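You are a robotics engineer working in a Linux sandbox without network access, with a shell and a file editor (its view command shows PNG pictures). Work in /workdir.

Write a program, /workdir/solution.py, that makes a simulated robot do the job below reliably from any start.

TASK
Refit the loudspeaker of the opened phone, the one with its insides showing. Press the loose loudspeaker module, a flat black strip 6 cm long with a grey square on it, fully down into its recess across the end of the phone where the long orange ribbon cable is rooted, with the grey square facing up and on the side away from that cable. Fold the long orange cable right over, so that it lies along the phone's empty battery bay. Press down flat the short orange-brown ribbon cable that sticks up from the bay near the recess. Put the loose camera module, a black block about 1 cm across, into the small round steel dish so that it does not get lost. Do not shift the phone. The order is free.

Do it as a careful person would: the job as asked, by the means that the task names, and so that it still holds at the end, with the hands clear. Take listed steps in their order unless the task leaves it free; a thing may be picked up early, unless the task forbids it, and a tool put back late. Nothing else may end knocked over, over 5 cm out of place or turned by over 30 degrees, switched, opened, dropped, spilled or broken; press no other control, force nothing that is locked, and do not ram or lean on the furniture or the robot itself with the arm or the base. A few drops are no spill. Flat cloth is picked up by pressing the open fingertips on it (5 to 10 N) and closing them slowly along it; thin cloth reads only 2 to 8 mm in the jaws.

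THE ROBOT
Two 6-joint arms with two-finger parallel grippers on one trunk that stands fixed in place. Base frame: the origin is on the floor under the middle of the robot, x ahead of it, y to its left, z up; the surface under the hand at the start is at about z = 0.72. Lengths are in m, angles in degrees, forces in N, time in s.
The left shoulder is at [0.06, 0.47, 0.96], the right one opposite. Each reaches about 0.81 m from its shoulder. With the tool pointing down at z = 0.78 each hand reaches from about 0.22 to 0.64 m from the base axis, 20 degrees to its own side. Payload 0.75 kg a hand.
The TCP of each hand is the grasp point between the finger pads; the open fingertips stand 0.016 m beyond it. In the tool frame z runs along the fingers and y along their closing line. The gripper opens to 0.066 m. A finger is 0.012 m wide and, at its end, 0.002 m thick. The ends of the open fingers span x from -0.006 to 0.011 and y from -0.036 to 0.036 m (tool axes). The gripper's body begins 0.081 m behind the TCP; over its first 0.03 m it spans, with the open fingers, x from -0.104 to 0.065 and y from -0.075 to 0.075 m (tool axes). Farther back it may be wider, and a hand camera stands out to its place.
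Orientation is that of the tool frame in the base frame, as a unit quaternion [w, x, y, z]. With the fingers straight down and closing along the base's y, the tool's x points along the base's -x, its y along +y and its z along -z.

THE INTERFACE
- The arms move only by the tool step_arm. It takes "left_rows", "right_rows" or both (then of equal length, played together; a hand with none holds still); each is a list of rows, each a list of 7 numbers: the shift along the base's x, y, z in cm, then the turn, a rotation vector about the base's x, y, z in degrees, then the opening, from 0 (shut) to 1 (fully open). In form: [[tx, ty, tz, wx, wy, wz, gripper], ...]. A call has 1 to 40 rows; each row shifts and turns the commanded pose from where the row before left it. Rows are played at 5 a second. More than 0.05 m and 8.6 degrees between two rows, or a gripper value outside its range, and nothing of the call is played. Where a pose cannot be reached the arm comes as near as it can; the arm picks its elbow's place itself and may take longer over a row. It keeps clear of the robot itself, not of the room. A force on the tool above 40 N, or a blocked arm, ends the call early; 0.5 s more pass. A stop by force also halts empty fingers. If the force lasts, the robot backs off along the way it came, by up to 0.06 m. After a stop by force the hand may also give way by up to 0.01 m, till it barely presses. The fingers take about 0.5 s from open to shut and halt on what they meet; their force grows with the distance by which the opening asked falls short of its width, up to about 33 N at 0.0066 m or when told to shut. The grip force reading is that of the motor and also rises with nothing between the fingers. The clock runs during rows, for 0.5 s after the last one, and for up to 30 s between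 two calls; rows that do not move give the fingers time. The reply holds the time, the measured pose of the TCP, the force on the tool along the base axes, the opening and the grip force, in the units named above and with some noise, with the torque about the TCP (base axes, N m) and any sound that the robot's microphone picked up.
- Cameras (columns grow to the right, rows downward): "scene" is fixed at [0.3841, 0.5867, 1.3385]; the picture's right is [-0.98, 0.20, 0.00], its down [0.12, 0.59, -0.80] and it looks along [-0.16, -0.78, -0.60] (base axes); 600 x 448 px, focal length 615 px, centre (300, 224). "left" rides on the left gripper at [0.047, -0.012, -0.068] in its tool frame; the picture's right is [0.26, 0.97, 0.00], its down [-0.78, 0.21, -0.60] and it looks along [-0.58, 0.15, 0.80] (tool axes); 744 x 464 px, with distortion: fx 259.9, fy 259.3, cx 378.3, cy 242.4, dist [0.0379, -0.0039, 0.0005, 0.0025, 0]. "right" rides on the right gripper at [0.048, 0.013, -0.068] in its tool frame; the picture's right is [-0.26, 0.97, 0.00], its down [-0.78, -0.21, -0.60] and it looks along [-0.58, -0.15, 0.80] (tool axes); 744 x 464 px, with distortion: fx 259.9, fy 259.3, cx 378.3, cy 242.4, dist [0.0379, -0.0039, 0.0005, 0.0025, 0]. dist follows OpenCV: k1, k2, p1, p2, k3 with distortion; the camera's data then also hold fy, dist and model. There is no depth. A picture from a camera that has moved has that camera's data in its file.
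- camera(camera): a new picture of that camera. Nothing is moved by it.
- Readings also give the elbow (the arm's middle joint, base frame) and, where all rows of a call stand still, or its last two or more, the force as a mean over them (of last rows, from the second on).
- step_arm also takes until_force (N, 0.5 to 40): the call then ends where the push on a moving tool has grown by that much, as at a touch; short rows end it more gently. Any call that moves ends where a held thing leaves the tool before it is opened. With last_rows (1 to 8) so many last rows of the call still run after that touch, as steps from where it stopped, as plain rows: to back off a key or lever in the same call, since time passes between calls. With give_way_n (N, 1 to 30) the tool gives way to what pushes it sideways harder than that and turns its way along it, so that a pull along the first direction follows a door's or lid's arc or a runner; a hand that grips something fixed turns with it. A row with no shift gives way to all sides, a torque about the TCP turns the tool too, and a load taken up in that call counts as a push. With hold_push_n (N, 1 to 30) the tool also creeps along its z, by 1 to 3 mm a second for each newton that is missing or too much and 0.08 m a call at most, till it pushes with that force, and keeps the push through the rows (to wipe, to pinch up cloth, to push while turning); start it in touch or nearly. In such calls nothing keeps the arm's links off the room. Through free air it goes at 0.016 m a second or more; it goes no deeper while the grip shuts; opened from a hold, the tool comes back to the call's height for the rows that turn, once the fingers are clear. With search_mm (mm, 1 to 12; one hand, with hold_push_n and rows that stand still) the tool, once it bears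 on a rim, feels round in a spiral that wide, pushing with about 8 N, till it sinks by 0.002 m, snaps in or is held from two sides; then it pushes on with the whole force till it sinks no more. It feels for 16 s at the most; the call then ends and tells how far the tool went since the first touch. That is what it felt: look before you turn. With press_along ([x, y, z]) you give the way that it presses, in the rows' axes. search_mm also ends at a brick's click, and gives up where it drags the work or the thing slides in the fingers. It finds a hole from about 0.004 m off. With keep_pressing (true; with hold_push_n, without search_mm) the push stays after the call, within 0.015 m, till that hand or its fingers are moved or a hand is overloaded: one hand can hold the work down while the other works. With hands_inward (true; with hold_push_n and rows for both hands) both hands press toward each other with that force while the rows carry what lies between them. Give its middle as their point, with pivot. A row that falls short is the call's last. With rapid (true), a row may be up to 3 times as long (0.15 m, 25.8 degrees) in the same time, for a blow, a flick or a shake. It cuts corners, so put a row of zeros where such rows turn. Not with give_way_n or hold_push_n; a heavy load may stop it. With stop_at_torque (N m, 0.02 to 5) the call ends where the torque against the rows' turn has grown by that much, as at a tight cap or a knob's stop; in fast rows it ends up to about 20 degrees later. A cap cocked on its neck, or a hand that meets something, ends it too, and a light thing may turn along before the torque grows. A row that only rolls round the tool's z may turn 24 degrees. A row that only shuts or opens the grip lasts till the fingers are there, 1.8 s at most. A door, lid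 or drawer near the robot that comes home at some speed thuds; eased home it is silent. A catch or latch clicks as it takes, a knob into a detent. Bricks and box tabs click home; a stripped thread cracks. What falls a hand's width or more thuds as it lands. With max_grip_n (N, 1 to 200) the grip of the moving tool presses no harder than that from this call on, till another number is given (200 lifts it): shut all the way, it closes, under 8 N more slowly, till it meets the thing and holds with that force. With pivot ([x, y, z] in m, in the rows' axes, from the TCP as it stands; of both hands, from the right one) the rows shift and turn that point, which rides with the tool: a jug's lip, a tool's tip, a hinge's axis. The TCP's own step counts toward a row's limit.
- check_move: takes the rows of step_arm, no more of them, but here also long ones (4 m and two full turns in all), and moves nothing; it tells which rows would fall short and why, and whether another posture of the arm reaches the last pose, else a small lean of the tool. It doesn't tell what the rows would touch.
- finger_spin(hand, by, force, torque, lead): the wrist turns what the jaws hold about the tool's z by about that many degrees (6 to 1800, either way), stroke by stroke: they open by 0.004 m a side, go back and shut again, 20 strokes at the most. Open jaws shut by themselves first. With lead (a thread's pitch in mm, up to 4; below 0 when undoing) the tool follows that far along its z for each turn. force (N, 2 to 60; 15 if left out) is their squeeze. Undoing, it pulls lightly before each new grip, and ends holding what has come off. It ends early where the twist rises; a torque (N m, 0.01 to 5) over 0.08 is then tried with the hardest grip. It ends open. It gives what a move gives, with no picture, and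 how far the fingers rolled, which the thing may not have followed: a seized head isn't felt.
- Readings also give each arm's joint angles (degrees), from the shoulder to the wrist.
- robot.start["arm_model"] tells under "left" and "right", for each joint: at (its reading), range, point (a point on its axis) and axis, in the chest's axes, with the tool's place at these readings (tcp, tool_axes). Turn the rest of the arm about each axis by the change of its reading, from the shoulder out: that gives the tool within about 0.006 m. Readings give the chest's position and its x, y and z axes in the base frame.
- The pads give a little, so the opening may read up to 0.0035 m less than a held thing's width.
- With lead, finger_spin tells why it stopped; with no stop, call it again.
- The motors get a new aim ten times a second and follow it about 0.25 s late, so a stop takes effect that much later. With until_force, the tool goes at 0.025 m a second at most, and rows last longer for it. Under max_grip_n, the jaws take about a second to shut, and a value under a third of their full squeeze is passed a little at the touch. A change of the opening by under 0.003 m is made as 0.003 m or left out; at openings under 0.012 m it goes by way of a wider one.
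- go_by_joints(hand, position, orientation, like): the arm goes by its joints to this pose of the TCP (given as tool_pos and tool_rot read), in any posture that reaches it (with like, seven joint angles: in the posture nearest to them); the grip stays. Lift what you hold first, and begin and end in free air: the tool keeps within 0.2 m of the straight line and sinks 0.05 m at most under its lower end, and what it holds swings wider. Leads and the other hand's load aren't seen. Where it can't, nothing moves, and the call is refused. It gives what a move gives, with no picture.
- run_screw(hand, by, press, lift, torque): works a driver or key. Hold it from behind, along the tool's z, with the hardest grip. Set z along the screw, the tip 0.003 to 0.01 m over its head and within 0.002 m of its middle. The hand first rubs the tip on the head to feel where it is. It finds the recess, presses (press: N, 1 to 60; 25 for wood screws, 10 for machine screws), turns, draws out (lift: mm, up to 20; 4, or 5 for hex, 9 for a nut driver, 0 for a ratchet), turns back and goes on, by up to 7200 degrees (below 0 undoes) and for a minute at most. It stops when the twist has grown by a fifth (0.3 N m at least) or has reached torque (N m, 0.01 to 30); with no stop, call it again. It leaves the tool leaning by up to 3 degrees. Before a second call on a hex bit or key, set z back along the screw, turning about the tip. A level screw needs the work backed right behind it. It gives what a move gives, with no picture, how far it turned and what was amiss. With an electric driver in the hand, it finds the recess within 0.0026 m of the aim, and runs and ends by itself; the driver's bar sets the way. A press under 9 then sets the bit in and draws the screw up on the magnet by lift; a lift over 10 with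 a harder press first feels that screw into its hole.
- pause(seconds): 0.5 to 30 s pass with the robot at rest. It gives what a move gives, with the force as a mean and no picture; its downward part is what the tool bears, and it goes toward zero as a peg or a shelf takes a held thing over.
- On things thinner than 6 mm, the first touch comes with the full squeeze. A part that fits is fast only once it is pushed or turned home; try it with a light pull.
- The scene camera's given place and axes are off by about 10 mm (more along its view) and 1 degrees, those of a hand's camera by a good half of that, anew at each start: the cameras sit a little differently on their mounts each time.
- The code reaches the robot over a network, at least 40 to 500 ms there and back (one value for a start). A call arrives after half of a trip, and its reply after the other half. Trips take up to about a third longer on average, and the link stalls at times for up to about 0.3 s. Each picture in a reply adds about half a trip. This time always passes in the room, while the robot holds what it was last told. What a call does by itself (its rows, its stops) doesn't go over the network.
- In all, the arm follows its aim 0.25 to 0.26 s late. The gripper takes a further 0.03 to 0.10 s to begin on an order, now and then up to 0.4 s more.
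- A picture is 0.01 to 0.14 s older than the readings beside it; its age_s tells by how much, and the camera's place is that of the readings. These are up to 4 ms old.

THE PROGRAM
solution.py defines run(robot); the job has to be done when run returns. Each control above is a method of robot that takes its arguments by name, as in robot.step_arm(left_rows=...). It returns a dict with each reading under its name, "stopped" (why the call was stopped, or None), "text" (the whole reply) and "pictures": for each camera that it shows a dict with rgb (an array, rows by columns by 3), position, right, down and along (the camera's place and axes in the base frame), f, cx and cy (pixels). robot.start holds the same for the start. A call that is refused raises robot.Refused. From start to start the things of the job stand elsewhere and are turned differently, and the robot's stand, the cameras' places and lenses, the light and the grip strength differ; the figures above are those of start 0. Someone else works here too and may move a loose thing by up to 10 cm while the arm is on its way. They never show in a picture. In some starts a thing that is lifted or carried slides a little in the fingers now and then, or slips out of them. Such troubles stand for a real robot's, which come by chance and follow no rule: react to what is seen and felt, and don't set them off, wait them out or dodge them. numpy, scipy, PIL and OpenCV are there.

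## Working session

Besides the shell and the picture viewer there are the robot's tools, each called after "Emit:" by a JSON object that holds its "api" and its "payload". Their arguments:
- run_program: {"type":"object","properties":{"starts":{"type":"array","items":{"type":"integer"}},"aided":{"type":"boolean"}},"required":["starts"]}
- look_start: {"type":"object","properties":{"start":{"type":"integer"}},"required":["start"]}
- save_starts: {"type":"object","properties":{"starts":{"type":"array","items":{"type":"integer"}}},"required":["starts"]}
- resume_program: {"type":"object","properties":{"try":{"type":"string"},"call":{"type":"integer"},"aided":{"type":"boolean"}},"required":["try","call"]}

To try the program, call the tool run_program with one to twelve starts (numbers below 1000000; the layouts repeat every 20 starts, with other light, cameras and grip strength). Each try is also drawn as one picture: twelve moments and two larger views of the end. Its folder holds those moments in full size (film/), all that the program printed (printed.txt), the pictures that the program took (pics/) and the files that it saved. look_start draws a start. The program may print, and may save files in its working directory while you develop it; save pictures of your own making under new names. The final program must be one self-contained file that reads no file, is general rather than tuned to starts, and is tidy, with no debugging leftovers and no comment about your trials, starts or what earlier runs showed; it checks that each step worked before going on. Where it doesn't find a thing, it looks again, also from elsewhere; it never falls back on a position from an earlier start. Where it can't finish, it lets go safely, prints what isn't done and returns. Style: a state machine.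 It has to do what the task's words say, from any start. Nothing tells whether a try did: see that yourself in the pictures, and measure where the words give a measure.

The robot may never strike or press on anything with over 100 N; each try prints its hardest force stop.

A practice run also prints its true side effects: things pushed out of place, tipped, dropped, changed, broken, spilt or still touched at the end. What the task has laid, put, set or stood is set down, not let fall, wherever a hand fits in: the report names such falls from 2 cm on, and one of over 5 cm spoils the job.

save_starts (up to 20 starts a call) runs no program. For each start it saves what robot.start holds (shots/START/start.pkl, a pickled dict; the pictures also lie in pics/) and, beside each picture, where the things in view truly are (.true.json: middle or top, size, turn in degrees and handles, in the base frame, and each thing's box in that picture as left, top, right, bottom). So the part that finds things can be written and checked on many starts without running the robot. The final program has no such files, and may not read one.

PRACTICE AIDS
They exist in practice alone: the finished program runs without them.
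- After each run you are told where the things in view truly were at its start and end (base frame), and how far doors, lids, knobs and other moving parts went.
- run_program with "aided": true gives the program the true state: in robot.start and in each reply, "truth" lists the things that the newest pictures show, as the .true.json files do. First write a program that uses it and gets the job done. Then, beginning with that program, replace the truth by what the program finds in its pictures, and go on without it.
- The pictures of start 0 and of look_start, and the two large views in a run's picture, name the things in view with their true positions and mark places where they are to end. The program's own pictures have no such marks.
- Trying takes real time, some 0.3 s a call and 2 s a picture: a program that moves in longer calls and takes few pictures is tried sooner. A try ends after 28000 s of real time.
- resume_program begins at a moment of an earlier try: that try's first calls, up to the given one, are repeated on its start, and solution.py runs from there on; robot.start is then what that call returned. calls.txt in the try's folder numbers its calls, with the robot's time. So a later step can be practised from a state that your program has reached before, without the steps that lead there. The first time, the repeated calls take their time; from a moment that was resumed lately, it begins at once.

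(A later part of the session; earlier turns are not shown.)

Emit:
{"api": "run_program", "payload": {"starts": [65,73,74,75,76,77,78,79,80,81,82,83]}}

```text
start 65: the program ran to its end; ended at 568 s after 252 calls; force stops 0; side effects: none; picture: runs/043_start65/film.png
truly, at the start (base frame, m): old loudspeaker module middle [0.437, 0.05, 0.722], turned -90.0 degrees; phone speaker seat top [0.292, -0.028, 0.722], turned -92.0 degrees; wide orange flat cable middle [0.325, -0.025, 0.742], turned to 60.0 degrees (shut 0.0, open 180.0); short brown flat cable middle [0.271, -0.002, 0.738], turned to 52.0 degrees (shut 0.0, open 100.0); front camera module middle [0.498, 0.033, 0.722], turned -122.0 degrees; steel screw dish middle [0.518, -0.062, 0.728], turned 79.0 degrees; blue flux box middle [0.461, 0.244, 0.75], turned -46.0 degrees; swivel cap middle [0.385, 0.158, 0.728], turned to 0.0 degrees (shut 0.0, open 360.0); precision screwdriver middle [0.339, 0.194, 0.726], turned -37.0 degrees; wide cable plug middle [0.339, -0.061, 0.791], turned to -11.0 degrees (shut -25.0, open 1.0); solder paste box middle [0.428, 0.263, 0.738], turned -115.0 degrees; sim eject pin middle [0.367, 0.206, 0.72], turned -90.0 degrees; navy tin lid middle [0.399, 0.283, 0.736], turned -90.0 degrees; white pry card middle [0.419, 0.163, 0.72], turned -90.0 degrees; ribbed pry tool middle [0.301, 0.235, 0.724], turned 171.0 degrees; navy tip cleaner tin middle [0.399, 0.283, 0.73], turned -90.0 degrees
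truly, at the end (base frame, m): old loudspeaker module middle [0.293, -0.029, 0.724], turned -91.0 degrees; phone speaker seat top [0.292, -0.028, 0.722], turned -92.0 degrees; wide orange flat cable middle [0.321, 0.001, 0.727], turned to 180.0 degrees (shut 0.0, open 180.0); short brown flat cable middle [0.271, 0.006, 0.723], turned to -0.0 degrees (shut 0.0, open 100.0); front camera module middle [0.449, -0.116, 0.726], turned -121.0 degrees; steel screw dish middle [0.449, -0.116, 0.728], turned 85.0 degrees; small parts cabinet middle [0.495, -0.42, 0.798], turned 90.0 degrees; navy tin lid middle [0.399, 0.283, 0.736], turned -90.0 degrees; stickers box middle [0.473, 0.342, 0.754], turned -45.0 degrees; amber heat tape roll middle [0.433, 0.308, 0.74], turned -90.0 degrees; wipes box middle [0.502, 0.305, 0.761], turned -47.0 degrees; solder paste box middle [0.428, 0.263, 0.738], turned -115.0 degrees; clear parts tub middle [0.46, 0.298, 0.75], turned -46.0 degrees; blue flux box middle [0.461, 0.244, 0.75], turned -46.0 degrees; old blue toothbrush middle [0.297, 0.304, 0.727], turned -90.0 degrees; blue solder wick spool middle [0.474, 0.342, 0.73], turned -90.0 degrees
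truly, parts that move: wide orange flat cable turns from 0 (shut) to 180 (open) degrees: 60 at the start, 60 to 180 on the way, 180 at the end; short brown flat cable turns from 0 (shut) to 100 (open) degrees: 52 at the start, -0 to 52 on the way, -0 at the end; swivel cap turns from 0 (shut) to 360 (open) degrees: 0 at the start, 0 to 0 on the way, 0 at the end; wide cable plug turns from -25 (shut) to 1 (open) degrees: -11 at the start, -11 to -3.3 on the way, -3.3 at the end; screen cleaner spray trigger turns from 0 (shut) to 20 (open) degrees: -0 at the start, -0 to -0 on the way, -0 at the end; wide cable middle turns from -25 (shut) to 1 (open) degrees: -7.1 at the start, -7.1 to 1 on the way, 1 at the end; fine tweezer leaf turns from 0 (shut) to 8 (open) degrees: 8.2 at the start, 8.2 to 8.2 on the way, 8.2 at the end; old phone battery lead turns from -10 (shut) to 170 (open) degrees: -0.1 at the start, -0.1 to -0.1 on the way, -0.1 at the end
drop_module: the dish is not where it was
All done.

start 73: the program ran to its end; ended at 435 s after 205 calls; force stops 0; side effects: none; picture: runs/043_start73/film.png
truly, at the start (base frame, m): old loudspeaker module middle [0.437, 0.05, 0.722], turned -90.0 degrees; phone speaker seat top [0.292, -0.028, 0.722], turned -92.0 degrees; wide orange flat cable middle [0.325, -0.025, 0.742], turned to 60.0 degrees (shut 0.0, open 180.0); short brown flat cable middle [0.271, -0.002, 0.738], turned to 52.0 degrees (shut 0.0, open 100.0); front camera module middle [0.471, -0.079, 0.722], turned 130.0 degrees; steel screw dish middle [0.556, -0.092, 0.728], turned -10.0 degrees; ports drawer middle [0.499, -0.333, 0.839], slid to 0.0 (shut 0.0, open 0.105); wide cable plug middle [0.339, -0.061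, 0.791], turned to -11.0 degrees (shut -25.0, open 1.0); brackets drawer middle [0.499, -0.333, 0.788], slid to 0.0 (shut 0.0, open 0.105); old phone battery pull tab middle [0.386, -0.144, 0.722], turned to -9.0 degrees (shut -9.0, open 180.0); wide cable middle middle [0.332, -0.042, 0.768], turned to -7.1 degrees (shut -25.0, open 1.0); old phone battery middle [0.358, -0.116, 0.722], turned -136.0 degrees; cameras drawer middle [0.499, -0.42, 0.839], slid to 0.0 (shut 0.0, open 0.105); new phone battery lead middle [0.517, -0.201, 0.723], turned to -0.1 degrees (shut -10.0, open 170.0); old phone battery lead middle [0.38, -0.065, 0.723], turned to -0.1 degrees (shut -10.0, open 170.0); scrap drawer middle [0.499, -0.333, 0.737], slid to 0.0 (shut 0.0, open 0.105)
truly, at the end (base frame, m): old loudspeaker module middle [0.292, -0.028, 0.724], turned -92.0 degrees; phone speaker seat top [0.292, -0.027, 0.722], turned -92.0 degrees; wide orange flat cable middle [0.321, 0.002, 0.727], turned to 180.0 degrees (shut 0.0, open 180.0); short brown flat cable middle [0.271, 0.007, 0.723], turned to -0.0 degrees (shut 0.0, open 100.0); front camera module middle [0.559, -0.09, 0.726], turned 179.0 degrees; steel screw dish middle [0.556, -0.092, 0.728], turned -10.0 degrees; ports drawer middle [0.499, -0.333, 0.839], slid to 0.0 (shut 0.0, open 0.105); cameras drawer middle [0.499, -0.42, 0.839], slid to 0.0 (shut 0.0, open 0.105); brackets drawer middle [0.499, -0.333, 0.788], slid to 0.0 (shut 0.0, open 0.105); small parts cabinet middle [0.495, -0.42, 0.798], turned 90.0 degrees; trays drawer middle [0.499, -0.42, 0.788], slid to 0.0 (shut 0.0, open 0.105); navy tin lid middle [0.399, 0.283, 0.736], turned -90.0 degrees; amber heat tape roll middle [0.433, 0.308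, 0.74], turned -90.0 degrees; speakers drawer middle [0.499, -0.507, 0.839], slid to 0.0 (shut 0.0, open 0.105); solder paste box middle [0.428, 0.263, 0.738], turned -115.0 degrees; clear parts tub middle [0.46, 0.298, 0.75], turned -46.0 degrees
truly, parts that move: wide orange flat cable turns from 0 (shut) to 180 (open) degrees: 60 at the start, 60 to 180 on the way, 180 at the end; short brown flat cable turns from 0 (shut) to 100 (open) degrees: 52 at the start, -0 to 52 on the way, -0 at the end; ports drawer slides from 0 (shut) to 105 (open) mm: 0 at the start, 0 to 0 on the way, 0 at the end; wide cable plug turns from -25 (shut) to 1 (open) degrees: -11 at the start, -11 to -3.3 on the way, -3.3 at the end; brackets drawer slides from 0 (shut) to 105 (open) mm: 0 at the start, 0 to 0 on the way, 0 at the end; old phone battery pull tab turns from -9 (shut) to 180 (open) degrees: -9 at the start, -9 to -9 on the way, -9 at the end; wide cable middle turns from -25 (shut) to 1 (open) degrees: -7.1 at the start, -7.1 to 1 on the way, 1 at the end; cameras drawer slides from 0 (shut) to 105 (open) mm: 0 at the start, 0 to 0 on the way, 0 at the end
All done.

start 74: the program ran to its end; ended at 410 s after 182 calls; force stops 0; side effects: none; picture: runs/043_start74/film.png
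truly, at the start (base frame, m): old loudspeaker module middle [0.437, -0.05, 0.722], turned -90.0 degrees; phone speaker seat top [0.292, -0.128, 0.722], turned -92.0 degrees; wide orange flat cable middle [0.325, -0.125, 0.742], turned to 60.0 degrees (shut 0.0, open 180.0); short brown flat cable middle [0.271, -0.102, 0.738], turned to 52.0 degrees (shut 0.0, open 100.0); front camera module middle [0.47, 0.001, 0.722], turned 80.0 degrees; steel screw dish middle [0.54, -0.061, 0.728], turned 108.0 degrees; wide cable plug middle [0.339, -0.161, 0.791], turned to -11.0 degrees (shut -25.0, open 1.0); wide cable middle middle [0.332, -0.142, 0.768], turned to -7.1 degrees (shut -25.0, open 1.0); precision screwdriver middle [0.338, 0.094, 0.726], turned -37.0 degrees; swivel cap middle [0.385, 0.059, 0.728], turned to 0.0 degrees (shut 0.0, open 360.0); perforated tweezer leaf middle [0.291, 0.107, 0.726], turned to 1.7 degrees (shut 0.0, open 2.0); fine tweezers middle [0.293, 0.075, 0.724], turned 1.0 degrees; fine tweezer leaf middle [0.285, 0.068, 0.724], turned to 8.2 degrees (shut 0.0, open 8.0); sim eject pin middle [0.367, 0.106, 0.72], turned -90.0 degrees; ribbed pry tool middle [0.301, 0.135, 0.724], turned 171.0 degrees; perforated tweezers middle [0.283, 0.112, 0.723], turned 147.0 degrees
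truly, at the end (base frame, m): old loudspeaker module middle [0.292, -0.129, 0.724], turned -92.0 degrees; phone speaker seat top [0.291, -0.128, 0.722], turned -92.0 degrees; wide orange flat cable middle [0.321, -0.099, 0.727], turned to 180.0 degrees (shut 0.0, open 180.0); short brown flat cable middle [0.271, -0.094, 0.723], turned to -0.0 degrees (shut 0.0, open 100.0); front camera module middle [0.541, -0.063, 0.726], turned 60.0 degrees; steel screw dish middle [0.54, -0.061, 0.728], turned 108.0 degrees; screen cleaner spray trigger middle [0.409, 0.375, 0.9], turned to -0.0 degrees (shut 0.0, open 20.0); screen cleaner spray middle [0.44, 0.375, 0.832], turned 0.0 degrees; old phone battery pull tab middle [0.386, -0.244, 0.722], turned to -9.0 degrees (shut -9.0, open 180.0); old phone battery middle [0.358, -0.216, 0.722], turned -136.0 degrees; small parts cabinet middle [0.495, -0.52, 0.798], turned 90.0 degrees; clear parts tub middle [0.46, 0.198, 0.75], turned -46.0 degrees; old blue toothbrush middle [0.297, 0.204, 0.727], turned -90.0 degrees; old phone battery lead middle [0.38, -0.165, 0.723], turned to -0.1 degrees (shut -10.0, open 170.0); new phone battery lead middle [0.517, -0.301, 0.723], turned to -0.1 degrees (shut -10.0, open 170.0); solder paste box middle [0.428, 0.164, 0.738], turned -115.0 degrees
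truly, parts that move: wide orange flat cable turns from 0 (shut) to 180 (open) degrees: 60 at the start, 60 to 180 on the way, 180 at the end; short brown flat cable turns from 0 (shut) to 100 (open) degrees: 52 at the start, -0 to 52 on the way, -0 at the end; wide cable plug turns from -25 (shut) to 1 (open) degrees: -11 at the start, -11 to -3.3 on the way, -3.3 at the end; wide cable middle turns from -25 (shut) to 1 (open) degrees: -7.1 at the start, -7.1 to 1 on the way, 1 at the end; swivel cap turns from 0 (shut) to 360 (open) degrees: 0 at the start, 0 to 0 on the way, 0 at the end; perforated tweezer leaf turns from 0 (shut) to 2 (open) degrees: 1.7 at the start, 1.7 to 1.7 on the way, 1.7 at the end; fine tweezer leaf turns from 0 (shut) to 8 (open) degrees: 8.2 at the start, 8.2 to 8.2 on the way, 8.2 at the end; screen cleaner spray trigger turns from 0 (shut) to 20 (open) degrees: -0 at the start, -0 to -0 on the way, -0 at the end
All done.

start 75: the program ran to its end; ended at 441 s after 202 calls; force stops 0; side effects: none; picture: runs/043_start75/film.png
truly, at the start (base frame, m): old loudspeaker module middle [0.487, 0.05, 0.722], turned -90.0 degrees; phone speaker seat top [0.342, -0.028, 0.722], turned -92.0 degrees; wide orange flat cable middle [0.375, -0.025, 0.742], turned to 60.0 degrees (shut 0.0, open 180.0); short brown flat cable middle [0.321, -0.002, 0.738], turned to 52.0 degrees (shut 0.0, open 100.0); front camera module middle [0.544, 0.063, 0.722], turned 142.0 degrees; steel screw dish middle [0.57, -0.016, 0.728], turned -16.0 degrees; wide cable plug middle [0.389, -0.061, 0.791], turned to -11.0 degrees (shut -25.0, open 1.0); wide cable middle middle [0.382, -0.042, 0.768], turned to -7.1 degrees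 (shut -25.0, open 1.0); old phone battery middle [0.408, -0.116, 0.722], turned -136.0 degrees; old phone battery pull tab middle [0.436, -0.144, 0.722], turned to -9.0 degrees (shut -9.0, open 180.0); old phone battery lead middle [0.43, -0.065, 0.723], turned to -0.1 degrees (shut -10.0, open 170.0); precision screwdriver middle [0.388, 0.194, 0.726], turned -37.0 degrees; perforated tweezer leaf middle [0.341, 0.207, 0.726], turned to 1.7 degrees (shut 0.0, open 2.0); ribbed pry tool middle [0.351, 0.235, 0.724], turned 171.0 degrees; swivel cap middle [0.435, 0.159, 0.728], turned to 0.0 degrees (shut 0.0, open 360.0); fine tweezers middle [0.343, 0.175, 0.724], turned 1.0 degrees
truly, at the end (base frame, m): old loudspeaker module middle [0.343, -0.028, 0.724], turned -92.0 degrees; phone speaker seat top [0.342, -0.028, 0.722], turned -92.0 degrees; wide orange flat cable middle [0.371, 0.001, 0.727], turned to 180.0 degrees (shut 0.0, open 180.0); short brown flat cable middle [0.321, 0.006, 0.723], turned to -0.0 degrees (shut 0.0, open 100.0); front camera module middle [0.571, -0.018, 0.726], turned 150.0 degrees; steel screw dish middle [0.57, -0.016, 0.728], turned -15.0 degrees; small parts cabinet middle [0.545, -0.42, 0.798], turned 90.0 degrees; navy tin lid middle [0.449, 0.283, 0.736], turned -90.0 degrees; old blue toothbrush middle [0.347, 0.304, 0.727], turned -90.0 degrees; amber heat tape roll middle [0.483, 0.308, 0.74], turned -90.0 degrees; solder paste box middle [0.478, 0.264, 0.738], turned -115.0 degrees; stickers box middle [0.523, 0.343, 0.754], turned -45.0 degrees; ribbed pry tool middle [0.351, 0.235, 0.724], turned 171.0 degrees; black pry card middle [0.439, 0.283, 0.72], turned -90.0 degrees; clear parts tub middle [0.51, 0.298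, 0.75], turned -46.0 degrees; blue flux box middle [0.511, 0.244, 0.75], turned -46.0 degrees
truly, parts that move: wide orange flat cable turns from 0 (shut) to 180 (open) degrees: 60 at the start, 60 to 180 on the way, 180 at the end; short brown flat cable turns from 0 (shut) to 100 (open) degrees: 52 at the start, -0 to 52 on the way, -0 at the end; wide cable plug turns from -25 (shut) to 1 (open) degrees: -11 at the start, -11 to -3.3 on the way, -3.3 at the end; wide cable middle turns from -25 (shut) to 1 (open) degrees: -7.1 at the start, -7.1 to 1 on the way, 1 at the end; old phone battery pull tab turns from -9 (shut) to 180 (open) degrees: -9 at the start, -9 to -9 on the way, -9 at the end; old phone battery lead turns from -10 (shut) to 170 (open) degrees: -0.1 at the start, -0.1 to -0.1 on the way, -0.1 at the end; perforated tweezer leaf turns from 0 (shut) to 2 (open) degrees: 1.7 at the start, 1.7 to 1.7 on the way, 1.7 at the end; swivel cap turns from 0 (shut) to 360 (open) degrees: 0 at the start, 0 to 0 on the way, 0 at the end
All done.

start 76: the program ran to its end; ended at 441 s after 204 calls; force stops 0; side effects: none; picture: runs/043_start76/film.png
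truly, at the start (base frame, m): old loudspeaker module middle [0.437, 0.0, 0.722], turned -90.0 degrees; phone speaker seat top [0.292, -0.078, 0.722], turned -92.0 degrees; wide orange flat cable middle [0.325, -0.075, 0.742], turned to 60.0 degrees (shut 0.0, open 180.0); short brown flat cable middle [0.271, -0.052, 0.738], turned to 52.0 degrees (shut 0.0, open 100.0); front camera module middle [0.45, -0.117, 0.722], turned -178.0 degrees; steel screw dish middle [0.536, -0.136, 0.728], turned -135.0 degrees; ports drawer middle [0.499, -0.383, 0.839], slid to 0.0 (shut 0.0, open 0.105); wide cable plug middle [0.339, -0.111, 0.791], turned to -11.0 degrees (shut -25.0, open 1.0); wide cable middle middle [0.332, -0.092, 0.768], turned to -7.1 degrees (shut -25.0, open 1.0); swivel cap middle [0.385, 0.108, 0.728], turned to 0.0 degrees (shut 0.0, open 360.0); small steel bracket middle [0.392, 0.02, 0.72], turned -90.0 degrees; precision screwdriver middle [0.339, 0.144, 0.726], turned -37.0 degrees; opened phone middle [0.296, -0.017, 0.724], turned -92.0 degrees; fine tweezer leaf middle [0.285, 0.118, 0.724], turned to 8.2 degrees (shut 0.0, open 8.0); small parts cabinet middle [0.495, -0.47, 0.798], turned 90.0 degrees; fine tweezers middle [0.293, 0.125, 0.724], turned 1.0 degrees
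truly, at the end (base frame, m): old loudspeaker module middle [0.292, -0.078, 0.724], turned -91.0 degrees; phone speaker seat top [0.292, -0.078, 0.722], turned -92.0 degrees; wide orange flat cable middle [0.321, -0.049, 0.727], turned to 180.0 degrees (shut 0.0, open 180.0); short brown flat cable middle [0.271, -0.044, 0.723], turned to -0.0 degrees (shut 0.0, open 100.0); front camera module middle [0.538, -0.138, 0.726], turned 180.0 degrees; steel screw dish middle [0.535, -0.137, 0.728], turned -135.0 degrees; screen cleaner spray trigger middle [0.409, 0.425, 0.9], turned to -0.0 degrees (shut 0.0, open 20.0); ports drawer middle [0.499, -0.383, 0.839], slid to 0.0 (shut 0.0, open 0.105); screen cleaner spray middle [0.44, 0.425, 0.832], turned 0.0 degrees; small parts cabinet middle [0.495, -0.47, 0.798], turned 90.0 degrees; stickers box middle [0.473, 0.292, 0.754], turned -45.0 degrees; amber heat tape roll middle [0.433, 0.258, 0.74], turned -90.0 degrees; alcohol pump dish middle [0.55, 0.415, 0.805], slid to -0.0 (shut 0.0, open 0.004); navy tin lid middle [0.399, 0.233, 0.736], turned -90.0 degrees; wipes box middle [0.502, 0.255, 0.761], turned -47.0 degrees; clear parts tub middle [0.46, 0.248, 0.75], turned -46.0 degrees
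truly, parts that move: wide orange flat cable turns from 0 (shut) to 180 (open) degrees: 60 at the start, 60 to 180 on the way, 180 at the end; short brown flat cable turns from 0 (shut) to 100 (open) degrees: 52 at the start, -0 to 52 on the way, -0 at the end; ports drawer slides from 0 (shut) to 105 (open) mm: 0 at the start, 0 to 0 on the way, 0 at the end; wide cable plug turns from -25 (shut) to 1 (open) degrees: -11 at the start, -11 to -3.3 on the way, -3.3 at the end; wide cable middle turns from -25 (shut) to 1 (open) degrees: -7.1 at the start, -7.1 to 1 on the way, 1 at the end; swivel cap turns from 0 (shut) to 360 (open) degrees: 0 at the start, 0 to 0 on the way, 0 at the end; fine tweezer leaf turns from 0 (shut) to 8 (open) degrees: 8.2 at the start, 8.2 to 8.2 on the way, 8.2 at the end; screen cleaner spray trigger turns from 0 (shut) to 20 (open) degrees: -0 at the start, -0 to -0 on the way, -0 at the end
pick_module: the camera module has been moved
All done.

start 77: the program ran to its end; ended at 467 s after 192 calls; force stops 0; side effects: screw tipped; screw tipped; screw tipped; screw tipped; picture: runs/043_start77/film.png
truly, at the start (base frame, m): old loudspeaker module middle [0.437, 0.05, 0.722], turned -90.0 degrees; phone speaker seat top [0.292, -0.028, 0.722], turned -92.0 degrees; wide orange flat cable middle [0.325, -0.025, 0.742], turned to 60.0 degrees (shut 0.0, open 180.0); short brown flat cable middle [0.271, -0.002, 0.738], turned to 52.0 degrees (shut 0.0, open 100.0); front camera module middle [0.446, 0.028, 0.722], turned 100.0 degrees; steel screw dish middle [0.472, -0.133, 0.728], turned 5.0 degrees; ports drawer middle [0.499, -0.333, 0.839], slid to 0.0 (shut 0.0, open 0.105); brackets drawer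 middle [0.499, -0.333, 0.788], slid to 0.0 (shut 0.0, open 0.105); swivel cap middle [0.385, 0.159, 0.728], turned to 0.0 degrees (shut 0.0, open 360.0); precision screwdriver middle [0.338, 0.194, 0.726], turned -37.0 degrees; blue flux box middle [0.461, 0.244, 0.75], turned -46.0 degrees; sim eject pin middle [0.367, 0.206, 0.72], turned -90.0 degrees; solder paste box middle [0.428, 0.264, 0.738], turned -115.0 degrees; white pry card middle [0.419, 0.163, 0.72], turned -90.0 degrees; small parts cabinet middle [0.495, -0.42, 0.798], turned 90.0 degrees; navy tin lid middle [0.399, 0.283, 0.736], turned -90.0 degrees
truly, at the end (base frame, m): old loudspeaker module middle [0.293, -0.031, 0.724], turned -91.0 degrees; phone speaker seat top [0.292, -0.03, 0.722], turned -91.0 degrees; wide orange flat cable middle [0.322, -0.001, 0.727], turned to 180.0 degrees (shut 0.0, open 180.0); short brown flat cable middle [0.272, 0.004, 0.723], turned to -0.0 degrees (shut 0.0, open 100.0); front camera module middle [0.472, -0.134, 0.726], turned 90.0 degrees; steel screw dish middle [0.471, -0.134, 0.728], turned 5.0 degrees; ports drawer middle [0.493, -0.339, 0.839], slid to 0.0 (shut 0.0, open 0.105); brackets drawer middle [0.493, -0.339, 0.788], slid to 0.0 (shut 0.0, open 0.105); small parts cabinet middle [0.492, -0.426, 0.798], turned 92.0 degrees; stickers box middle [0.473, 0.343, 0.754], turned -45.0 degrees; navy tin lid middle [0.399, 0.283, 0.736], turned -90.0 degrees; amber heat tape roll middle [0.433, 0.308, 0.74], turned -90.0 degrees; wipes box middle [0.502, 0.305, 0.761], turned -47.0 degrees; solder paste box middle [0.428, 0.264, 0.738], turned -115.0 degrees; clear parts tub middle [0.46, 0.298, 0.75], turned -46.0 degrees; blue flux box middle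 [0.461, 0.244, 0.75], turned -46.0 degrees
truly, parts that move: wide orange flat cable turns from 0 (shut) to 180 (open) degrees: 60 at the start, 60 to 180 on the way, 180 at the end; short brown flat cable turns from 0 (shut) to 100 (open) degrees: 52 at the start, -0 to 52 on the way, -0 at the end; ports drawer slides from 0 (shut) to 105 (open) mm: 0 at the start, 0 to 0 on the way, 0 at the end; brackets drawer slides from 0 (shut) to 105 (open) mm: 0 at the start, 0 to 0 on the way, 0 at the end; swivel cap turns from 0 (shut) to 360 (open) degrees: 0 at the start, 0 to 0 on the way, 0 at the end; screen cleaner spray trigger turns from 0 (shut) to 20 (open) degrees: -0 at the start, -0 to -0 on the way, -0 at the end; scrap drawer slides from 0 (shut) to 105 (open) mm: 0 at the start, 0 to 0 on the way, 0 at the end; new phone battery lead turns from -10 (shut) to 170 (open) degrees: -0.1 at the start, -0.1 to -0.1 on the way, -0.1 at the end
All done.

start 78: the program ran to its end; ended at 431 s after 199 calls; force stops 0; side effects: none; picture: runs/043_start78/film.png
truly, at the start (base frame, m): old loudspeaker module middle [0.487, 0.1, 0.722], turned -90.0 degrees; phone speaker seat top [0.342, 0.022, 0.722], turned -92.0 degrees; wide orange flat cable middle [0.375, 0.025, 0.742], turned to 60.0 degrees (shut 0.0, open 180.0); short brown flat cable middle [0.321, 0.048, 0.738], turned to 52.0 degrees (shut 0.0, open 100.0); front camera module middle [0.472, -0.075, 0.722], turned 91.0 degrees; steel screw dish middle [0.568, -0.048, 0.728], turned 10.0 degrees; precision screwdriver middle [0.388, 0.244, 0.726], turned -37.0 degrees; swivel cap middle [0.435, 0.209, 0.728], turned to 0.0 degrees (shut 0.0, open 360.0); fine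 tweezer leaf middle [0.335, 0.218, 0.724], turned to 8.2 degrees (shut 0.0, open 8.0); fine tweezers middle [0.343, 0.225, 0.724], turned 1.0 degrees; perforated tweezer leaf middle [0.341, 0.257, 0.726], turned to 1.7 degrees (shut 0.0, open 2.0); perforated tweezers middle [0.333, 0.262, 0.723], turned 147.0 degrees; sim eject pin middle [0.417, 0.256, 0.72], turned -90.0 degrees; wide cable plug middle [0.389, -0.011, 0.791], turned to -11.0 degrees (shut -25.0, open 1.0); ribbed pry tool middle [0.351, 0.285, 0.724], turned 171.0 degrees; opened phone middle [0.346, 0.083, 0.724], turned -92.0 degrees
truly, at the end (base frame, m): old loudspeaker module middle [0.343, 0.02, 0.724], turned -92.0 degrees; phone speaker seat top [0.342, 0.022, 0.722], turned -92.0 degrees; wide orange flat cable middle [0.371, 0.051, 0.727], turned to 180.0 degrees (shut 0.0, open 180.0); short brown flat cable middle [0.321, 0.056, 0.723], turned to -0.0 degrees (shut 0.0, open 100.0); front camera module middle [0.568, -0.048, 0.726], turned 59.0 degrees; steel screw dish middle [0.568, -0.048, 0.728], turned 10.0 degrees; ports drawer middle [0.549, -0.283, 0.839], slid to 0.0 (shut 0.0, open 0.105); small parts cabinet middle [0.545, -0.37, 0.798], turned 90.0 degrees; old blue toothbrush middle [0.347, 0.354, 0.727], turned -90.0 degrees; navy tin lid middle [0.449, 0.333, 0.736], turned -90.0 degrees; ribbed pry tool middle [0.351, 0.285, 0.724], turned 171.0 degrees; perforated tweezer leaf middle [0.341, 0.257, 0.726], turned to 1.7 degrees (shut 0.0, open 2.0); brackets drawer middle [0.549, -0.283, 0.788], slid to 0.0 (shut 0.0, open 0.105); perforated tweezers middle [0.333, 0.262, 0.723], turned 147.0 degrees; solder paste box middle [0.478, 0.314, 0.738], turned -115.0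 degrees; precision screwdriver middle [0.388, 0.244, 0.726], turned -37.0 degrees
truly, parts that move: wide orange flat cable turns from 0 (shut) to 180 (open) degrees: 60 at the start, 60 to 180 on the way, 180 at the end; short brown flat cable turns from 0 (shut) to 100 (open) degrees: 52 at the start, -0 to 52 on the way, -0 at the end; swivel cap turns from 0 (shut) to 360 (open) degrees: 0 at the start, 0 to 0 on the way, 0 at the end; fine tweezer leaf turns from 0 (shut) to 8 (open) degrees: 8.2 at the start, 8.2 to 8.2 on the way, 8.2 at the end; perforated tweezer leaf turns from 0 (shut) to 2 (open) degrees: 1.7 at the start, 1.7 to 1.7 on the way, 1.7 at the end; wide cable plug turns from -25 (shut) to 1 (open) degrees: -11 at the start, -11 to -3.3 on the way, -3.3 at the end; screen cleaner spray trigger turns from 0 (shut) to 20 (open) degrees: -0 at the start, -0 to -0 on the way, -0 at the end; wide cable middle turns from -25 (shut) to 1 (open) degrees: -7.1 at the start, -7.1 to 1 on the way, 1 at the end
All done.

start 79: the program ran to its end; ended at 410 s after 196 calls; force stops 0; side effects: none; picture: runs/043_start79/film.png
truly, at the start (base frame, m): old loudspeaker module middle [0.537, -0.05, 0.722], turned -90.0 degrees; phone speaker seat top [0.392, -0.128, 0.722], turned -92.0 degrees; wide orange flat cable middle [0.425, -0.125, 0.742], turned to 60.0 degrees (shut 0.0, open 180.0); short brown flat cable middle [0.371, -0.102, 0.738], turned to 52.0 degrees (shut 0.0, open 100.0); front camera module middle [0.522, -0.015, 0.722], turned -98.0 degrees; steel screw dish middle [0.549, -0.111, 0.728], turned 103.0 degrees; wide cable plug middle [0.439, -0.162, 0.791], turned to -11.0 degrees (shut -25.0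, open 1.0); perforated tweezer leaf middle [0.391, 0.107, 0.726], turned to 1.7 degrees (shut 0.0, open 2.0); wide cable middle middle [0.432, -0.142, 0.768], turned to -7.1 degrees (shut -25.0, open 1.0); fine tweezers middle [0.393, 0.075, 0.724], turned 1.0 degrees; fine tweezer leaf middle [0.385, 0.068, 0.724], turned to 8.2 degrees (shut 0.0, open 8.0); perforated tweezers middle [0.383, 0.112, 0.723], turned 147.0 degrees; ribbed pry tool middle [0.401, 0.135, 0.724], turned 171.0 degrees; precision screwdriver middle [0.439, 0.094, 0.726], turned -37.0 degrees; old blue toothbrush middle [0.397, 0.204, 0.727], turned -90.0 degrees; sim eject pin middle [0.467, 0.106, 0.72], turned -90.0 degrees
truly, at the end (base frame, m): old loudspeaker module middle [0.393, -0.128, 0.724], turned -92.0 degrees; phone speaker seat top [0.392, -0.128, 0.722], turned -92.0 degrees; wide orange flat cable middle [0.421, -0.099, 0.727], turned to 180.0 degrees (shut 0.0, open 180.0); short brown flat cable middle [0.371, -0.094, 0.723], turned to -0.0 degrees (shut 0.0, open 100.0); front camera module middle [0.551, -0.107, 0.726], turned -91.0 degrees; steel screw dish middle [0.549, -0.111, 0.728], turned 103.0 degrees; old blue toothbrush middle [0.397, 0.204, 0.727], turned -90.0 degrees; old phone battery middle [0.458, -0.216, 0.722], turned -136.0 degrees; old phone battery pull tab middle [0.486, -0.244, 0.722], turned to -9.0 degrees (shut -9.0, open 180.0); navy tin lid middle [0.499, 0.183, 0.736], turned -90.0 degrees; amber heat tape roll middle [0.533, 0.208, 0.74], turned -90.0 degrees; stickers box middle [0.573, 0.242, 0.754], turned -45.0 degrees; ribbed pry tool middle [0.401, 0.135, 0.724], turned 171.0 degrees; black pry card middle [0.489, 0.183, 0.72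], turned -90.0 degrees; old phone battery lead middle [0.48, -0.165, 0.723], turned to -0.1 degrees (shut -10.0, open 170.0); solder paste box middle [0.528, 0.163, 0.738], turned -115.0 degrees
truly, parts that move: wide orange flat cable turns from 0 (shut) to 180 (open) degrees: 60 at the start, 60 to 180 on the way, 180 at the end; short brown flat cable turns from 0 (shut) to 100 (open) degrees: 52 at the start, -0 to 52 on the way, -0 at the end; wide cable plug turns from -25 (shut) to 1 (open) degrees: -11 at the start, -11 to -3.3 on the way, -3.3 at the end; perforated tweezer leaf turns from 0 (shut) to 2 (open) degrees: 1.7 at the start, 1.7 to 1.7 on the way, 1.7 at the end; wide cable middle turns from -25 (shut) to 1 (open) degrees: -7.1 at the start, -7.1 to 1 on the way, 1 at the end; fine tweezer leaf turns from 0 (shut) to 8 (open) degrees: 8.2 at the start, 8.2 to 8.2 on the way, 8.2 at the end; screen cleaner spray trigger turns from 0 (shut) to 20 (open) degrees: -0 at the start, -0 to -0 on the way, -0 at the end; old phone battery pull tab turns from -9 (shut) to 180 (open) degrees: -9 at the start, -9 to -9 on the way, -9 at the end
All done.

start 80: the program ran to its end; ended at 466 s after 191 calls; force stops 0; side effects: none; picture: runs/043_start80/film.png
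truly, at the start (base frame, m): old loudspeaker module middle [0.437, 0.05, 0.722], turned -90.0 degrees; phone speaker seat top [0.292, -0.028, 0.722], turned -92.0 degrees; wide orange flat cable middle [0.325, -0.025, 0.742], turned to 60.0 degrees (shut 0.0, open 180.0); short brown flat cable middle [0.271, -0.002, 0.738], turned to 52.0 degrees (shut 0.0, open 100.0); front camera module middle [0.499, 0.002, 0.722], turned -49.0 degrees; steel screw dish middle [0.471, -0.061, 0.728], turned -14.0 degrees; swivel cap middle [0.385, 0.158, 0.728], turned to 0.0 degrees (shut 0.0, open 360.0); blue flux box middle [0.461, 0.244, 0.75], turned -46.0 degrees; precision screwdriver middle [0.339, 0.194, 0.726], turned -37.0 degrees; white pry card middle [0.419, 0.163, 0.72], turned -90.0 degrees; wide cable plug middle [0.339, -0.061, 0.791], turned to -11.0 degrees (shut -25.0, open 1.0); sim eject pin middle [0.367, 0.206, 0.72], turned -90.0 degrees; solder paste box middle [0.428, 0.263, 0.738], turned -115.0 degrees; navy tin lid middle [0.399, 0.283, 0.736], turned -90.0 degrees; perforated tweezer leaf middle [0.291, 0.207, 0.726], turned to 1.7 degrees (shut 0.0, open 2.0); ribbed pry tool middle [0.301, 0.235, 0.724], turned 171.0 degrees
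truly, at the end (base frame, m): old loudspeaker module middle [0.293, -0.029, 0.724], turned -92.0 degrees; phone speaker seat top [0.292, -0.028, 0.722], turned -92.0 degrees; wide orange flat cable middle [0.321, 0.001, 0.727], turned to 180.0 degrees (shut 0.0, open 180.0); short brown flat cable middle [0.271, 0.006, 0.723], turned to -0.0 degrees (shut 0.0, open 100.0); front camera module middle [0.468, -0.058, 0.726], turned -61.0 degrees; steel screw dish middle [0.471, -0.061, 0.728], turned -14.0 degrees; small parts cabinet middle [0.495, -0.42, 0.798], turned 90.0 degrees; screen cleaner spray middle [0.44, 0.475, 0.832], turned 0.0 degrees; navy tin lid middle [0.399, 0.283, 0.736], turned -90.0 degrees; stickers box middle [0.473, 0.342, 0.754], turned -45.0 degrees; amber heat tape roll middle [0.433, 0.308, 0.74], turned -90.0 degrees; wipes box middle [0.502, 0.305, 0.761], turned -47.0 degrees; solder paste box middle [0.428, 0.263, 0.738], turned -115.0 degrees; clear parts tub middle [0.46, 0.298, 0.75], turned -46.0 degrees; blue flux box middle [0.461, 0.244, 0.75], turned -46.0 degrees; old blue toothbrush middle [0.297, 0.304, 0.727], turned -90.0 degrees
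truly, parts that move: wide orange flat cable turns from 0 (shut) to 180 (open) degrees: 60 at the start, 60 to 180 on the way, 180 at the end; short brown flat cable turns from 0 (shut) to 100 (open) degrees: 52 at the start, -0 to 52 on the way, -0 at the end; swivel cap turns from 0 (shut) to 360 (open) degrees: 0 at the start, 0 to 0 on the way, 0 at the end; wide cable plug turns from -25 (shut) to 1 (open) degrees: -11 at the start, -11 to -3.3 on the way, -3.3 at the end; perforated tweezer leaf turns from 0 (shut) to 2 (open) degrees: 1.7 at the start, 1.7 to 1.7 on the way, 1.7 at the end; screen cleaner spray trigger turns from 0 (shut) to 20 (open) degrees: -0 at the start, -0 to -0 on the way, -0 at the end; wide cable middle turns from -25 (shut) to 1 (open) degrees: -7.1 at the start, -7.1 to 1 on the way, 1 at the end; fine tweezer leaf turns from 0 (shut) to 8 (open) degrees: 8.2 at the start, 8.2 to 8.2 on the way, 8.2 at the end
All done.

start 81: the program ran to its end; ended at 382 s after 190 calls; force stops 0; side effects: none; picture: runs/043_start81/film.png
truly, at the start (base frame, m): old loudspeaker module middle [0.487, 0.05, 0.722], turned -90.0 degrees; phone speaker seat top [0.342, -0.028, 0.722], turned -92.0 degrees; wide orange flat cable middle [0.375, -0.025, 0.742], turned to 60.0 degrees (shut 0.0, open 180.0); short brown flat cable middle [0.321, -0.002, 0.738], turned to 52.0 degrees (shut 0.0, open 100.0); front camera module middle [0.427, 0.03, 0.722], turned -126.0 degrees; steel screw dish middle [0.546, -0.02, 0.728], turned 23.0 degrees; wide cable plug middle [0.389, -0.061, 0.791], turned to -11.0 degrees (shut -25.0, open 1.0); wide cable middle middle [0.382, -0.042, 0.768], turned to -7.1 degrees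 (shut -25.0, open 1.0); old phone battery middle [0.408, -0.116, 0.722], turned -136.0 degrees; old phone battery pull tab middle [0.436, -0.144, 0.722], turned to -9.0 degrees (shut -9.0, open 180.0); old phone battery lead middle [0.43, -0.065, 0.723], turned to -0.1 degrees (shut -10.0, open 170.0); precision screwdriver middle [0.388, 0.194, 0.726], turned -37.0 degrees; perforated tweezer leaf middle [0.341, 0.207, 0.726], turned to 1.7 degrees (shut 0.0, open 2.0); ribbed pry tool middle [0.351, 0.235, 0.724], turned 171.0 degrees; perforated tweezers middle [0.333, 0.212, 0.723], turned 147.0 degrees; fine tweezers middle [0.343, 0.175, 0.724], turned 1.0 degrees
truly, at the end (base frame, m): old loudspeaker module middle [0.342, -0.028, 0.724], turned -92.0 degrees; phone speaker seat top [0.342, -0.028, 0.722], turned -92.0 degrees; wide orange flat cable middle [0.371, 0.001, 0.727], turned to 180.0 degrees (shut 0.0, open 180.0); short brown flat cable middle [0.321, 0.006, 0.723], turned to -0.0 degrees (shut 0.0, open 100.0); front camera module middle [0.548, -0.019, 0.726], turned -150.0 degrees; steel screw dish middle [0.546, -0.021, 0.728], turned 23.0 degrees; old blue toothbrush middle [0.347, 0.304, 0.727], turned -90.0 degrees; navy tin lid middle [0.449, 0.283, 0.736], turned -90.0 degrees; small parts cabinet middle [0.545, -0.42, 0.798], turned 90.0 degrees; amber heat tape roll middle [0.483, 0.308, 0.74], turned -90.0 degrees; ribbed pry tool middle [0.351, 0.235, 0.724], turned 171.0 degrees; solder paste box middle [0.478, 0.264, 0.738], turned -115.0 degrees; stickers box middle [0.523, 0.343, 0.754], turned -45.0 degrees; clear parts tub middle [0.51, 0.298, 0.75], turned -46.0 degrees; blue flux box middle [0.511, 0.244, 0.75], turned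 -46.0 degrees; perforated tweezer leaf middle [0.341, 0.207, 0.726], turned to 1.7 degrees (shut 0.0, open 2.0)
truly, parts that move: wide orange flat cable turns from 0 (shut) to 180 (open) degrees: 60 at the start, 60 to 180 on the way, 180 at the end; short brown flat cable turns from 0 (shut) to 100 (open) degrees: 52 at the start, -0 to 52 on the way, -0 at the end; wide cable plug turns from -25 (shut) to 1 (open) degrees: -11 at the start, -11 to -3.3 on the way, -3.3 at the end; wide cable middle turns from -25 (shut) to 1 (open) degrees: -7.1 at the start, -7.1 to 1 on the way, 1 at the end; old phone battery pull tab turns from -9 (shut) to 180 (open) degrees: -9 at the start, -9 to -9 on the way, -9 at the end; old phone battery lead turns from -10 (shut) to 170 (open) degrees: -0.1 at the start, -0.1 to -0.1 on the way, -0.1 at the end; perforated tweezer leaf turns from 0 (shut) to 2 (open) degrees: 1.7 at the start, 1.7 to 1.7 on the way, 1.7 at the end; screen cleaner spray trigger turns from 0 (shut) to 20 (open) degrees: -0 at the start, -0 to -0 on the way, -0 at the end
All done.

start 82: the program ran to its end; ended at 436 s after 208 calls; force stops 0; side effects: none; picture: runs/043_start82/film.png
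truly, at the start (base frame, m): old loudspeaker module middle [0.537, 0.1, 0.722], turned -90.0 degrees; phone speaker seat top [0.392, 0.022, 0.722], turned -92.0 degrees; wide orange flat cable middle [0.425, 0.025, 0.742], turned to 60.0 degrees (shut 0.0, open 180.0); short brown flat cable middle [0.371, 0.048, 0.738], turned to 52.0 degrees (shut 0.0, open 100.0); front camera module middle [0.556, 0.136, 0.722], turned 135.0 degrees; steel screw dish middle [0.544, -0.03, 0.728], turned 0.0 degrees; wide cable plug middle [0.439, -0.012, 0.791], turned to -11.0 degrees (shut -25.0, open 1.0); wide cable middle middle [0.432, 0.008, 0.768], turned to -7.1 degrees (shut -25.0, open 1.0); old phone battery middle [0.458, -0.066, 0.722], turned -136.0 degrees; old phone battery pull tab middle [0.486, -0.094, 0.722], turned to -9.0 degrees (shut -9.0, open 180.0); ribbed pry tool middle [0.401, 0.285, 0.724], turned 171.0 degrees; navy tin lid middle [0.499, 0.333, 0.736], turned -90.0 degrees; perforated tweezer leaf middle [0.391, 0.257, 0.726], turned to 1.7 degrees (shut 0.0, open 2.0); precision screwdriver middle [0.439, 0.244, 0.726], turned -37.0 degrees; perforated tweezers middle [0.383, 0.262, 0.723], turned 147.0 degrees; old blue toothbrush middle [0.397, 0.354, 0.727], turned -90.0 degrees
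truly, at the end (base frame, m): old loudspeaker module middle [0.393, 0.022, 0.724], turned -91.0 degrees; phone speaker seat top [0.392, 0.022, 0.722], turned -92.0 degrees; wide orange flat cable middle [0.421, 0.051, 0.727], turned to 180.0 degrees (shut 0.0, open 180.0); short brown flat cable middle [0.371, 0.056, 0.723], turned to -0.0 degrees (shut 0.0, open 100.0); front camera module middle [0.549, -0.035, 0.726], turned 152.0 degrees; steel screw dish middle [0.544, -0.03, 0.728], turned 0.0 degrees; old blue toothbrush middle [0.397, 0.354, 0.727], turned -90.0 degrees; ribbed pry tool middle [0.401, 0.285, 0.724], turned 171.0 degrees; perforated tweezer leaf middle [0.391, 0.257, 0.726], turned to 1.7 degrees (shut 0.0, open 2.0); fine tweezers middle [0.393, 0.225, 0.724], turned 1.0 degrees; navy tin lid middle [0.499, 0.333, 0.736], turned -90.0 degrees; fine tweezer leaf middle [0.385, 0.218, 0.724], turned to 8.2 degrees (shut 0.0, open 8.0); precision screwdriver middle [0.439, 0.244, 0.726], turned -37.0 degrees; small parts cabinet middle [0.595, -0.37, 0.798], turned 90.0 degrees; sim eject pin middle [0.467, 0.256, 0.72], turned -90.0 degrees; black pry card middle [0.489, 0.333, 0.72], turned -90.0 degrees
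truly, parts that move: wide orange flat cable turns from 0 (shut) to 180 (open) degrees: 60 at the start, 60 to 180 on the way, 180 at the end; short brown flat cable turns from 0 (shut) to 100 (open) degrees: 52 at the start, -0 to 52 on the way, -0 at the end; wide cable plug turns from -25 (shut) to 1 (open) degrees: -11 at the start, -11 to -1.9 on the way, -3.3 at the end; wide cable middle turns from -25 (shut) to 1 (open) degrees: -7.1 at the start, -7.1 to 1 on the way, 1 at the end; old phone battery pull tab turns from -9 (shut) to 180 (open) degrees: -9 at the start, -9 to -9 on the way, -9 at the end; perforated tweezer leaf turns from 0 (shut) to 2 (open) degrees: 1.7 at the start, 1.7 to 1.7 on the way, 1.7 at the end; old phone battery lead turns from -10 (shut) to 170 (open) degrees: -0.1 at the start, -0.1 to -0.1 on the way, -0.1 at the end; fine tweezer leaf turns from 0 (shut) to 8 (open) degrees: 8.2 at the start, 8.2 to 8.2 on the way, 8.2 at the end
All done.

start 83: the program ran to its end; ended at 499 s after 228 calls; force stops 1, the hardest at 40 N; side effects: none; picture: runs/043_start83/film.png
truly, at the start (base frame, m): old loudspeaker module middle [0.487, -0.05, 0.722], turned -90.0 degrees; phone speaker seat top [0.342, -0.128, 0.722], turned -92.0 degrees; wide orange flat cable middle [0.375, -0.125, 0.742], turned to 60.0 degrees (shut 0.0, open 180.0); short brown flat cable middle [0.321, -0.102, 0.738], turned to 52.0 degrees (shut 0.0, open 100.0); front camera module middle [0.532, -0.003, 0.722], turned -30.0 degrees; steel screw dish middle [0.523, -0.245, 0.728], turned -177.0 degrees; ports drawer middle [0.549, -0.433, 0.839], slid to 0.0 (shut 0.0, open 0.105); brackets drawer middle [0.549, -0.433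, 0.788], slid to 0.0 (shut 0.0, open 0.105); small parts cabinet middle [0.545, -0.52, 0.798], turned 90.0 degrees; scrap drawer middle [0.549, -0.433, 0.737], slid to 0.0 (shut 0.0, open 0.105); new phone battery lead middle [0.567, -0.301, 0.723], turned to -0.1 degrees (shut -10.0, open 170.0); old phone battery pull tab middle [0.436, -0.244, 0.722], turned to -9.0 degrees (shut -9.0, open 180.0); wide cable plug middle [0.389, -0.161, 0.791], turned to -11.0 degrees (shut -25.0, open 1.0); old phone battery middle [0.408, -0.216, 0.722], turned -136.0 degrees; new phone battery middle [0.618, -0.28, 0.722], turned 0.0 degrees; fine tweezer leaf middle [0.335, 0.068, 0.724], turned to 8.2 degrees (shut 0.0, open 8.0)
truly, at the end (base frame, m): old loudspeaker module middle [0.342, -0.128, 0.724], turned -92.0 degrees; phone speaker seat top [0.342, -0.128, 0.722], turned -92.0 degrees; wide orange flat cable middle [0.371, -0.099, 0.727], turned to 180.0 degrees (shut 0.0, open 180.0); short brown flat cable middle [0.321, -0.094, 0.723], turned to -0.0 degrees (shut 0.0, open 100.0); front camera module middle [0.525, -0.241, 0.726], turned -30.0 degrees; steel screw dish middle [0.523, -0.245, 0.728], turned -177.0 degrees; ports drawer middle [0.549, -0.433, 0.839], slid to 0.0 (shut 0.0, open 0.105); old phone battery pull tab middle [0.436, -0.244, 0.722], turned to -9.0 degrees (shut -9.0, open 180.0); brackets drawer middle [0.549, -0.433, 0.788], slid to 0.0 (shut 0.0, open 0.105); old blue toothbrush middle [0.347, 0.204, 0.727], turned -90.0 degrees; old phone battery middle [0.408, -0.216, 0.722], turned -136.0 degrees; clear parts tub middle [0.51, 0.198, 0.75], turned -46.0 degrees; black pry card middle [0.439, 0.183, 0.72], turned -90.0 degrees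; old phone battery lead middle [0.43, -0.165, 0.723], turned to -0.1 degrees (shut -10.0, open 170.0); small parts cabinet middle [0.545, -0.52, 0.798], turned 90.0 degrees; solder paste box middle [0.478, 0.164, 0.738], turned -115.0 degrees
truly, parts that move: wide orange flat cable turns from 0 (shut) to 180 (open) degrees: 60 at the start, 60 to 180 on the way, 180 at the end; short brown flat cable turns from 0 (shut) to 100 (open) degrees: 52 at the start, -0 to 52 on the way, -0 at the end; ports drawer slides from 0 (shut) to 105 (open) mm: 0 at the start, 0 to 0 on the way, 0 at the end; brackets drawer slides from 0 (shut) to 105 (open) mm: 0 at the start, 0 to 0 on the way, 0 at the end; scrap drawer slides from 0 (shut) to 105 (open) mm: 0 at the start, 0 to 0 on the way, 0 at the end; new phone battery lead turns from -10 (shut) to 170 (open) degrees: -0.1 at the start, -0.1 to -0.1 on the way, -0.1 at the end; old phone battery pull tab turns from -9 (shut) to 180 (open) degrees: -9 at the start, -9 to -9 on the way, -9 at the end; wide cable plug turns from -25 (shut) to 1 (open) degrees: -11 at the start, -11 to -3.3 on the way, -3.3 at the end
pick_module: the right arm did not get there: stopped in row 1 (right hand): the force on the tool passed its limit at 40 N (the readings are from after the stop); the commanded pose is now the measured one
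All done.
```

View /workdir/runs/043_start77/film.png

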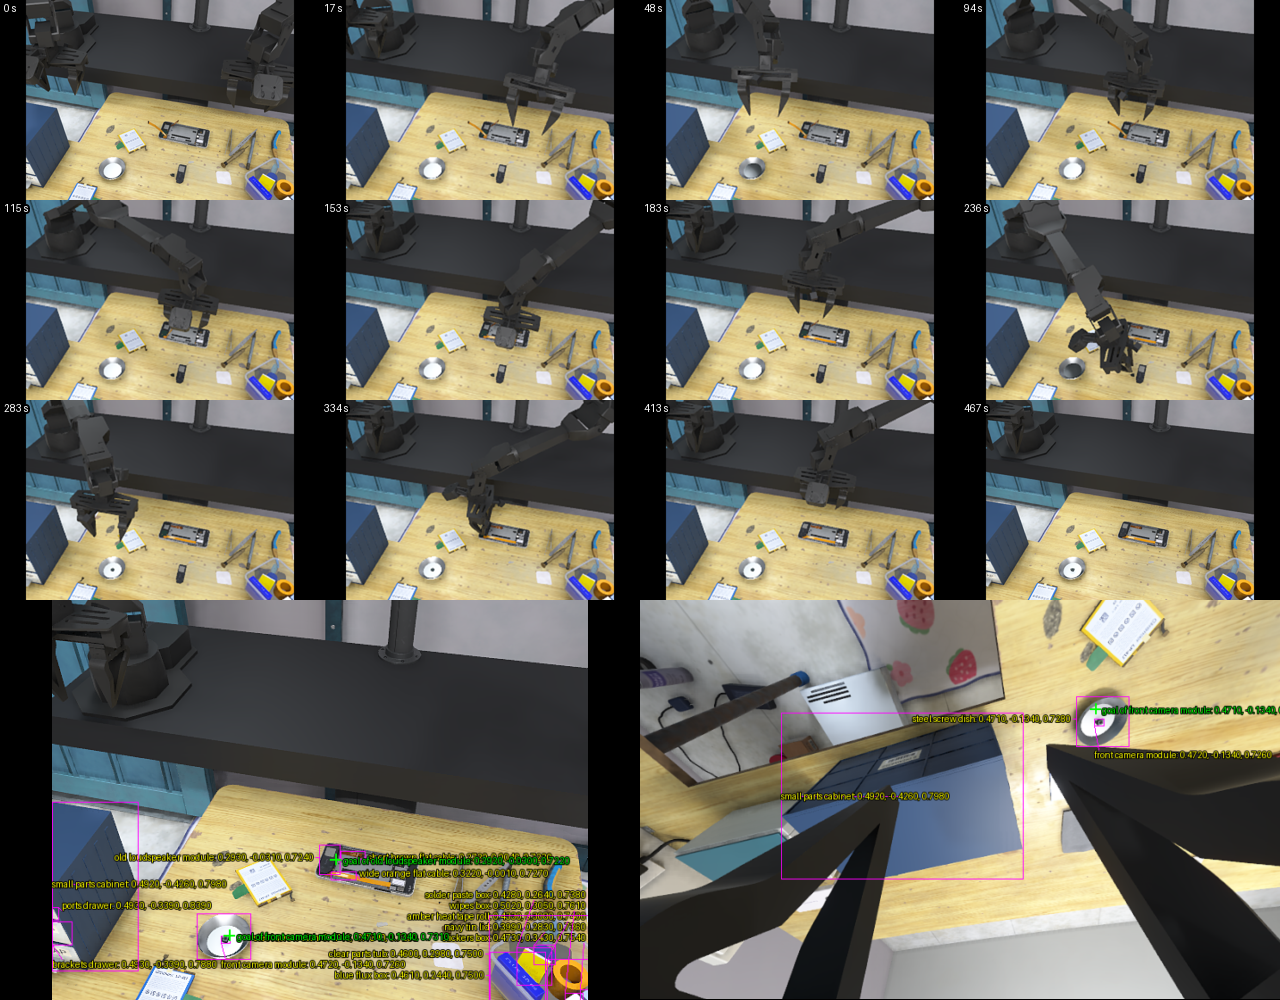

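```bash
cd /workdir; ls runs/043_start77 runs/043_start77/film; ls runs/043_start77/pics | wc -l; sed -n 100,104p runs/043_start77/calls.txt | cut -c1-400; grep -n -i "stop" runs/043_start83/calls.txt | cut -c1-300
```

```text
runs/043_start77:
calls.txt
film
film.png
pics
printed.txt
solution.py

runs/043_start77/film:
00_0s.png
01_17s.png
02_48s.png
03_94s.png
04_115s.png
05_153s.png
06_183s.png
07_236s.png
08_283s.png
09_334s.png
10_413s.png
11_467s.png
108
100 262.0 s step_arm
101 263.5 s step_arm
102 267.1 s step_arm
103 275.9 s step_arm
104 276.9 s step_arm
```

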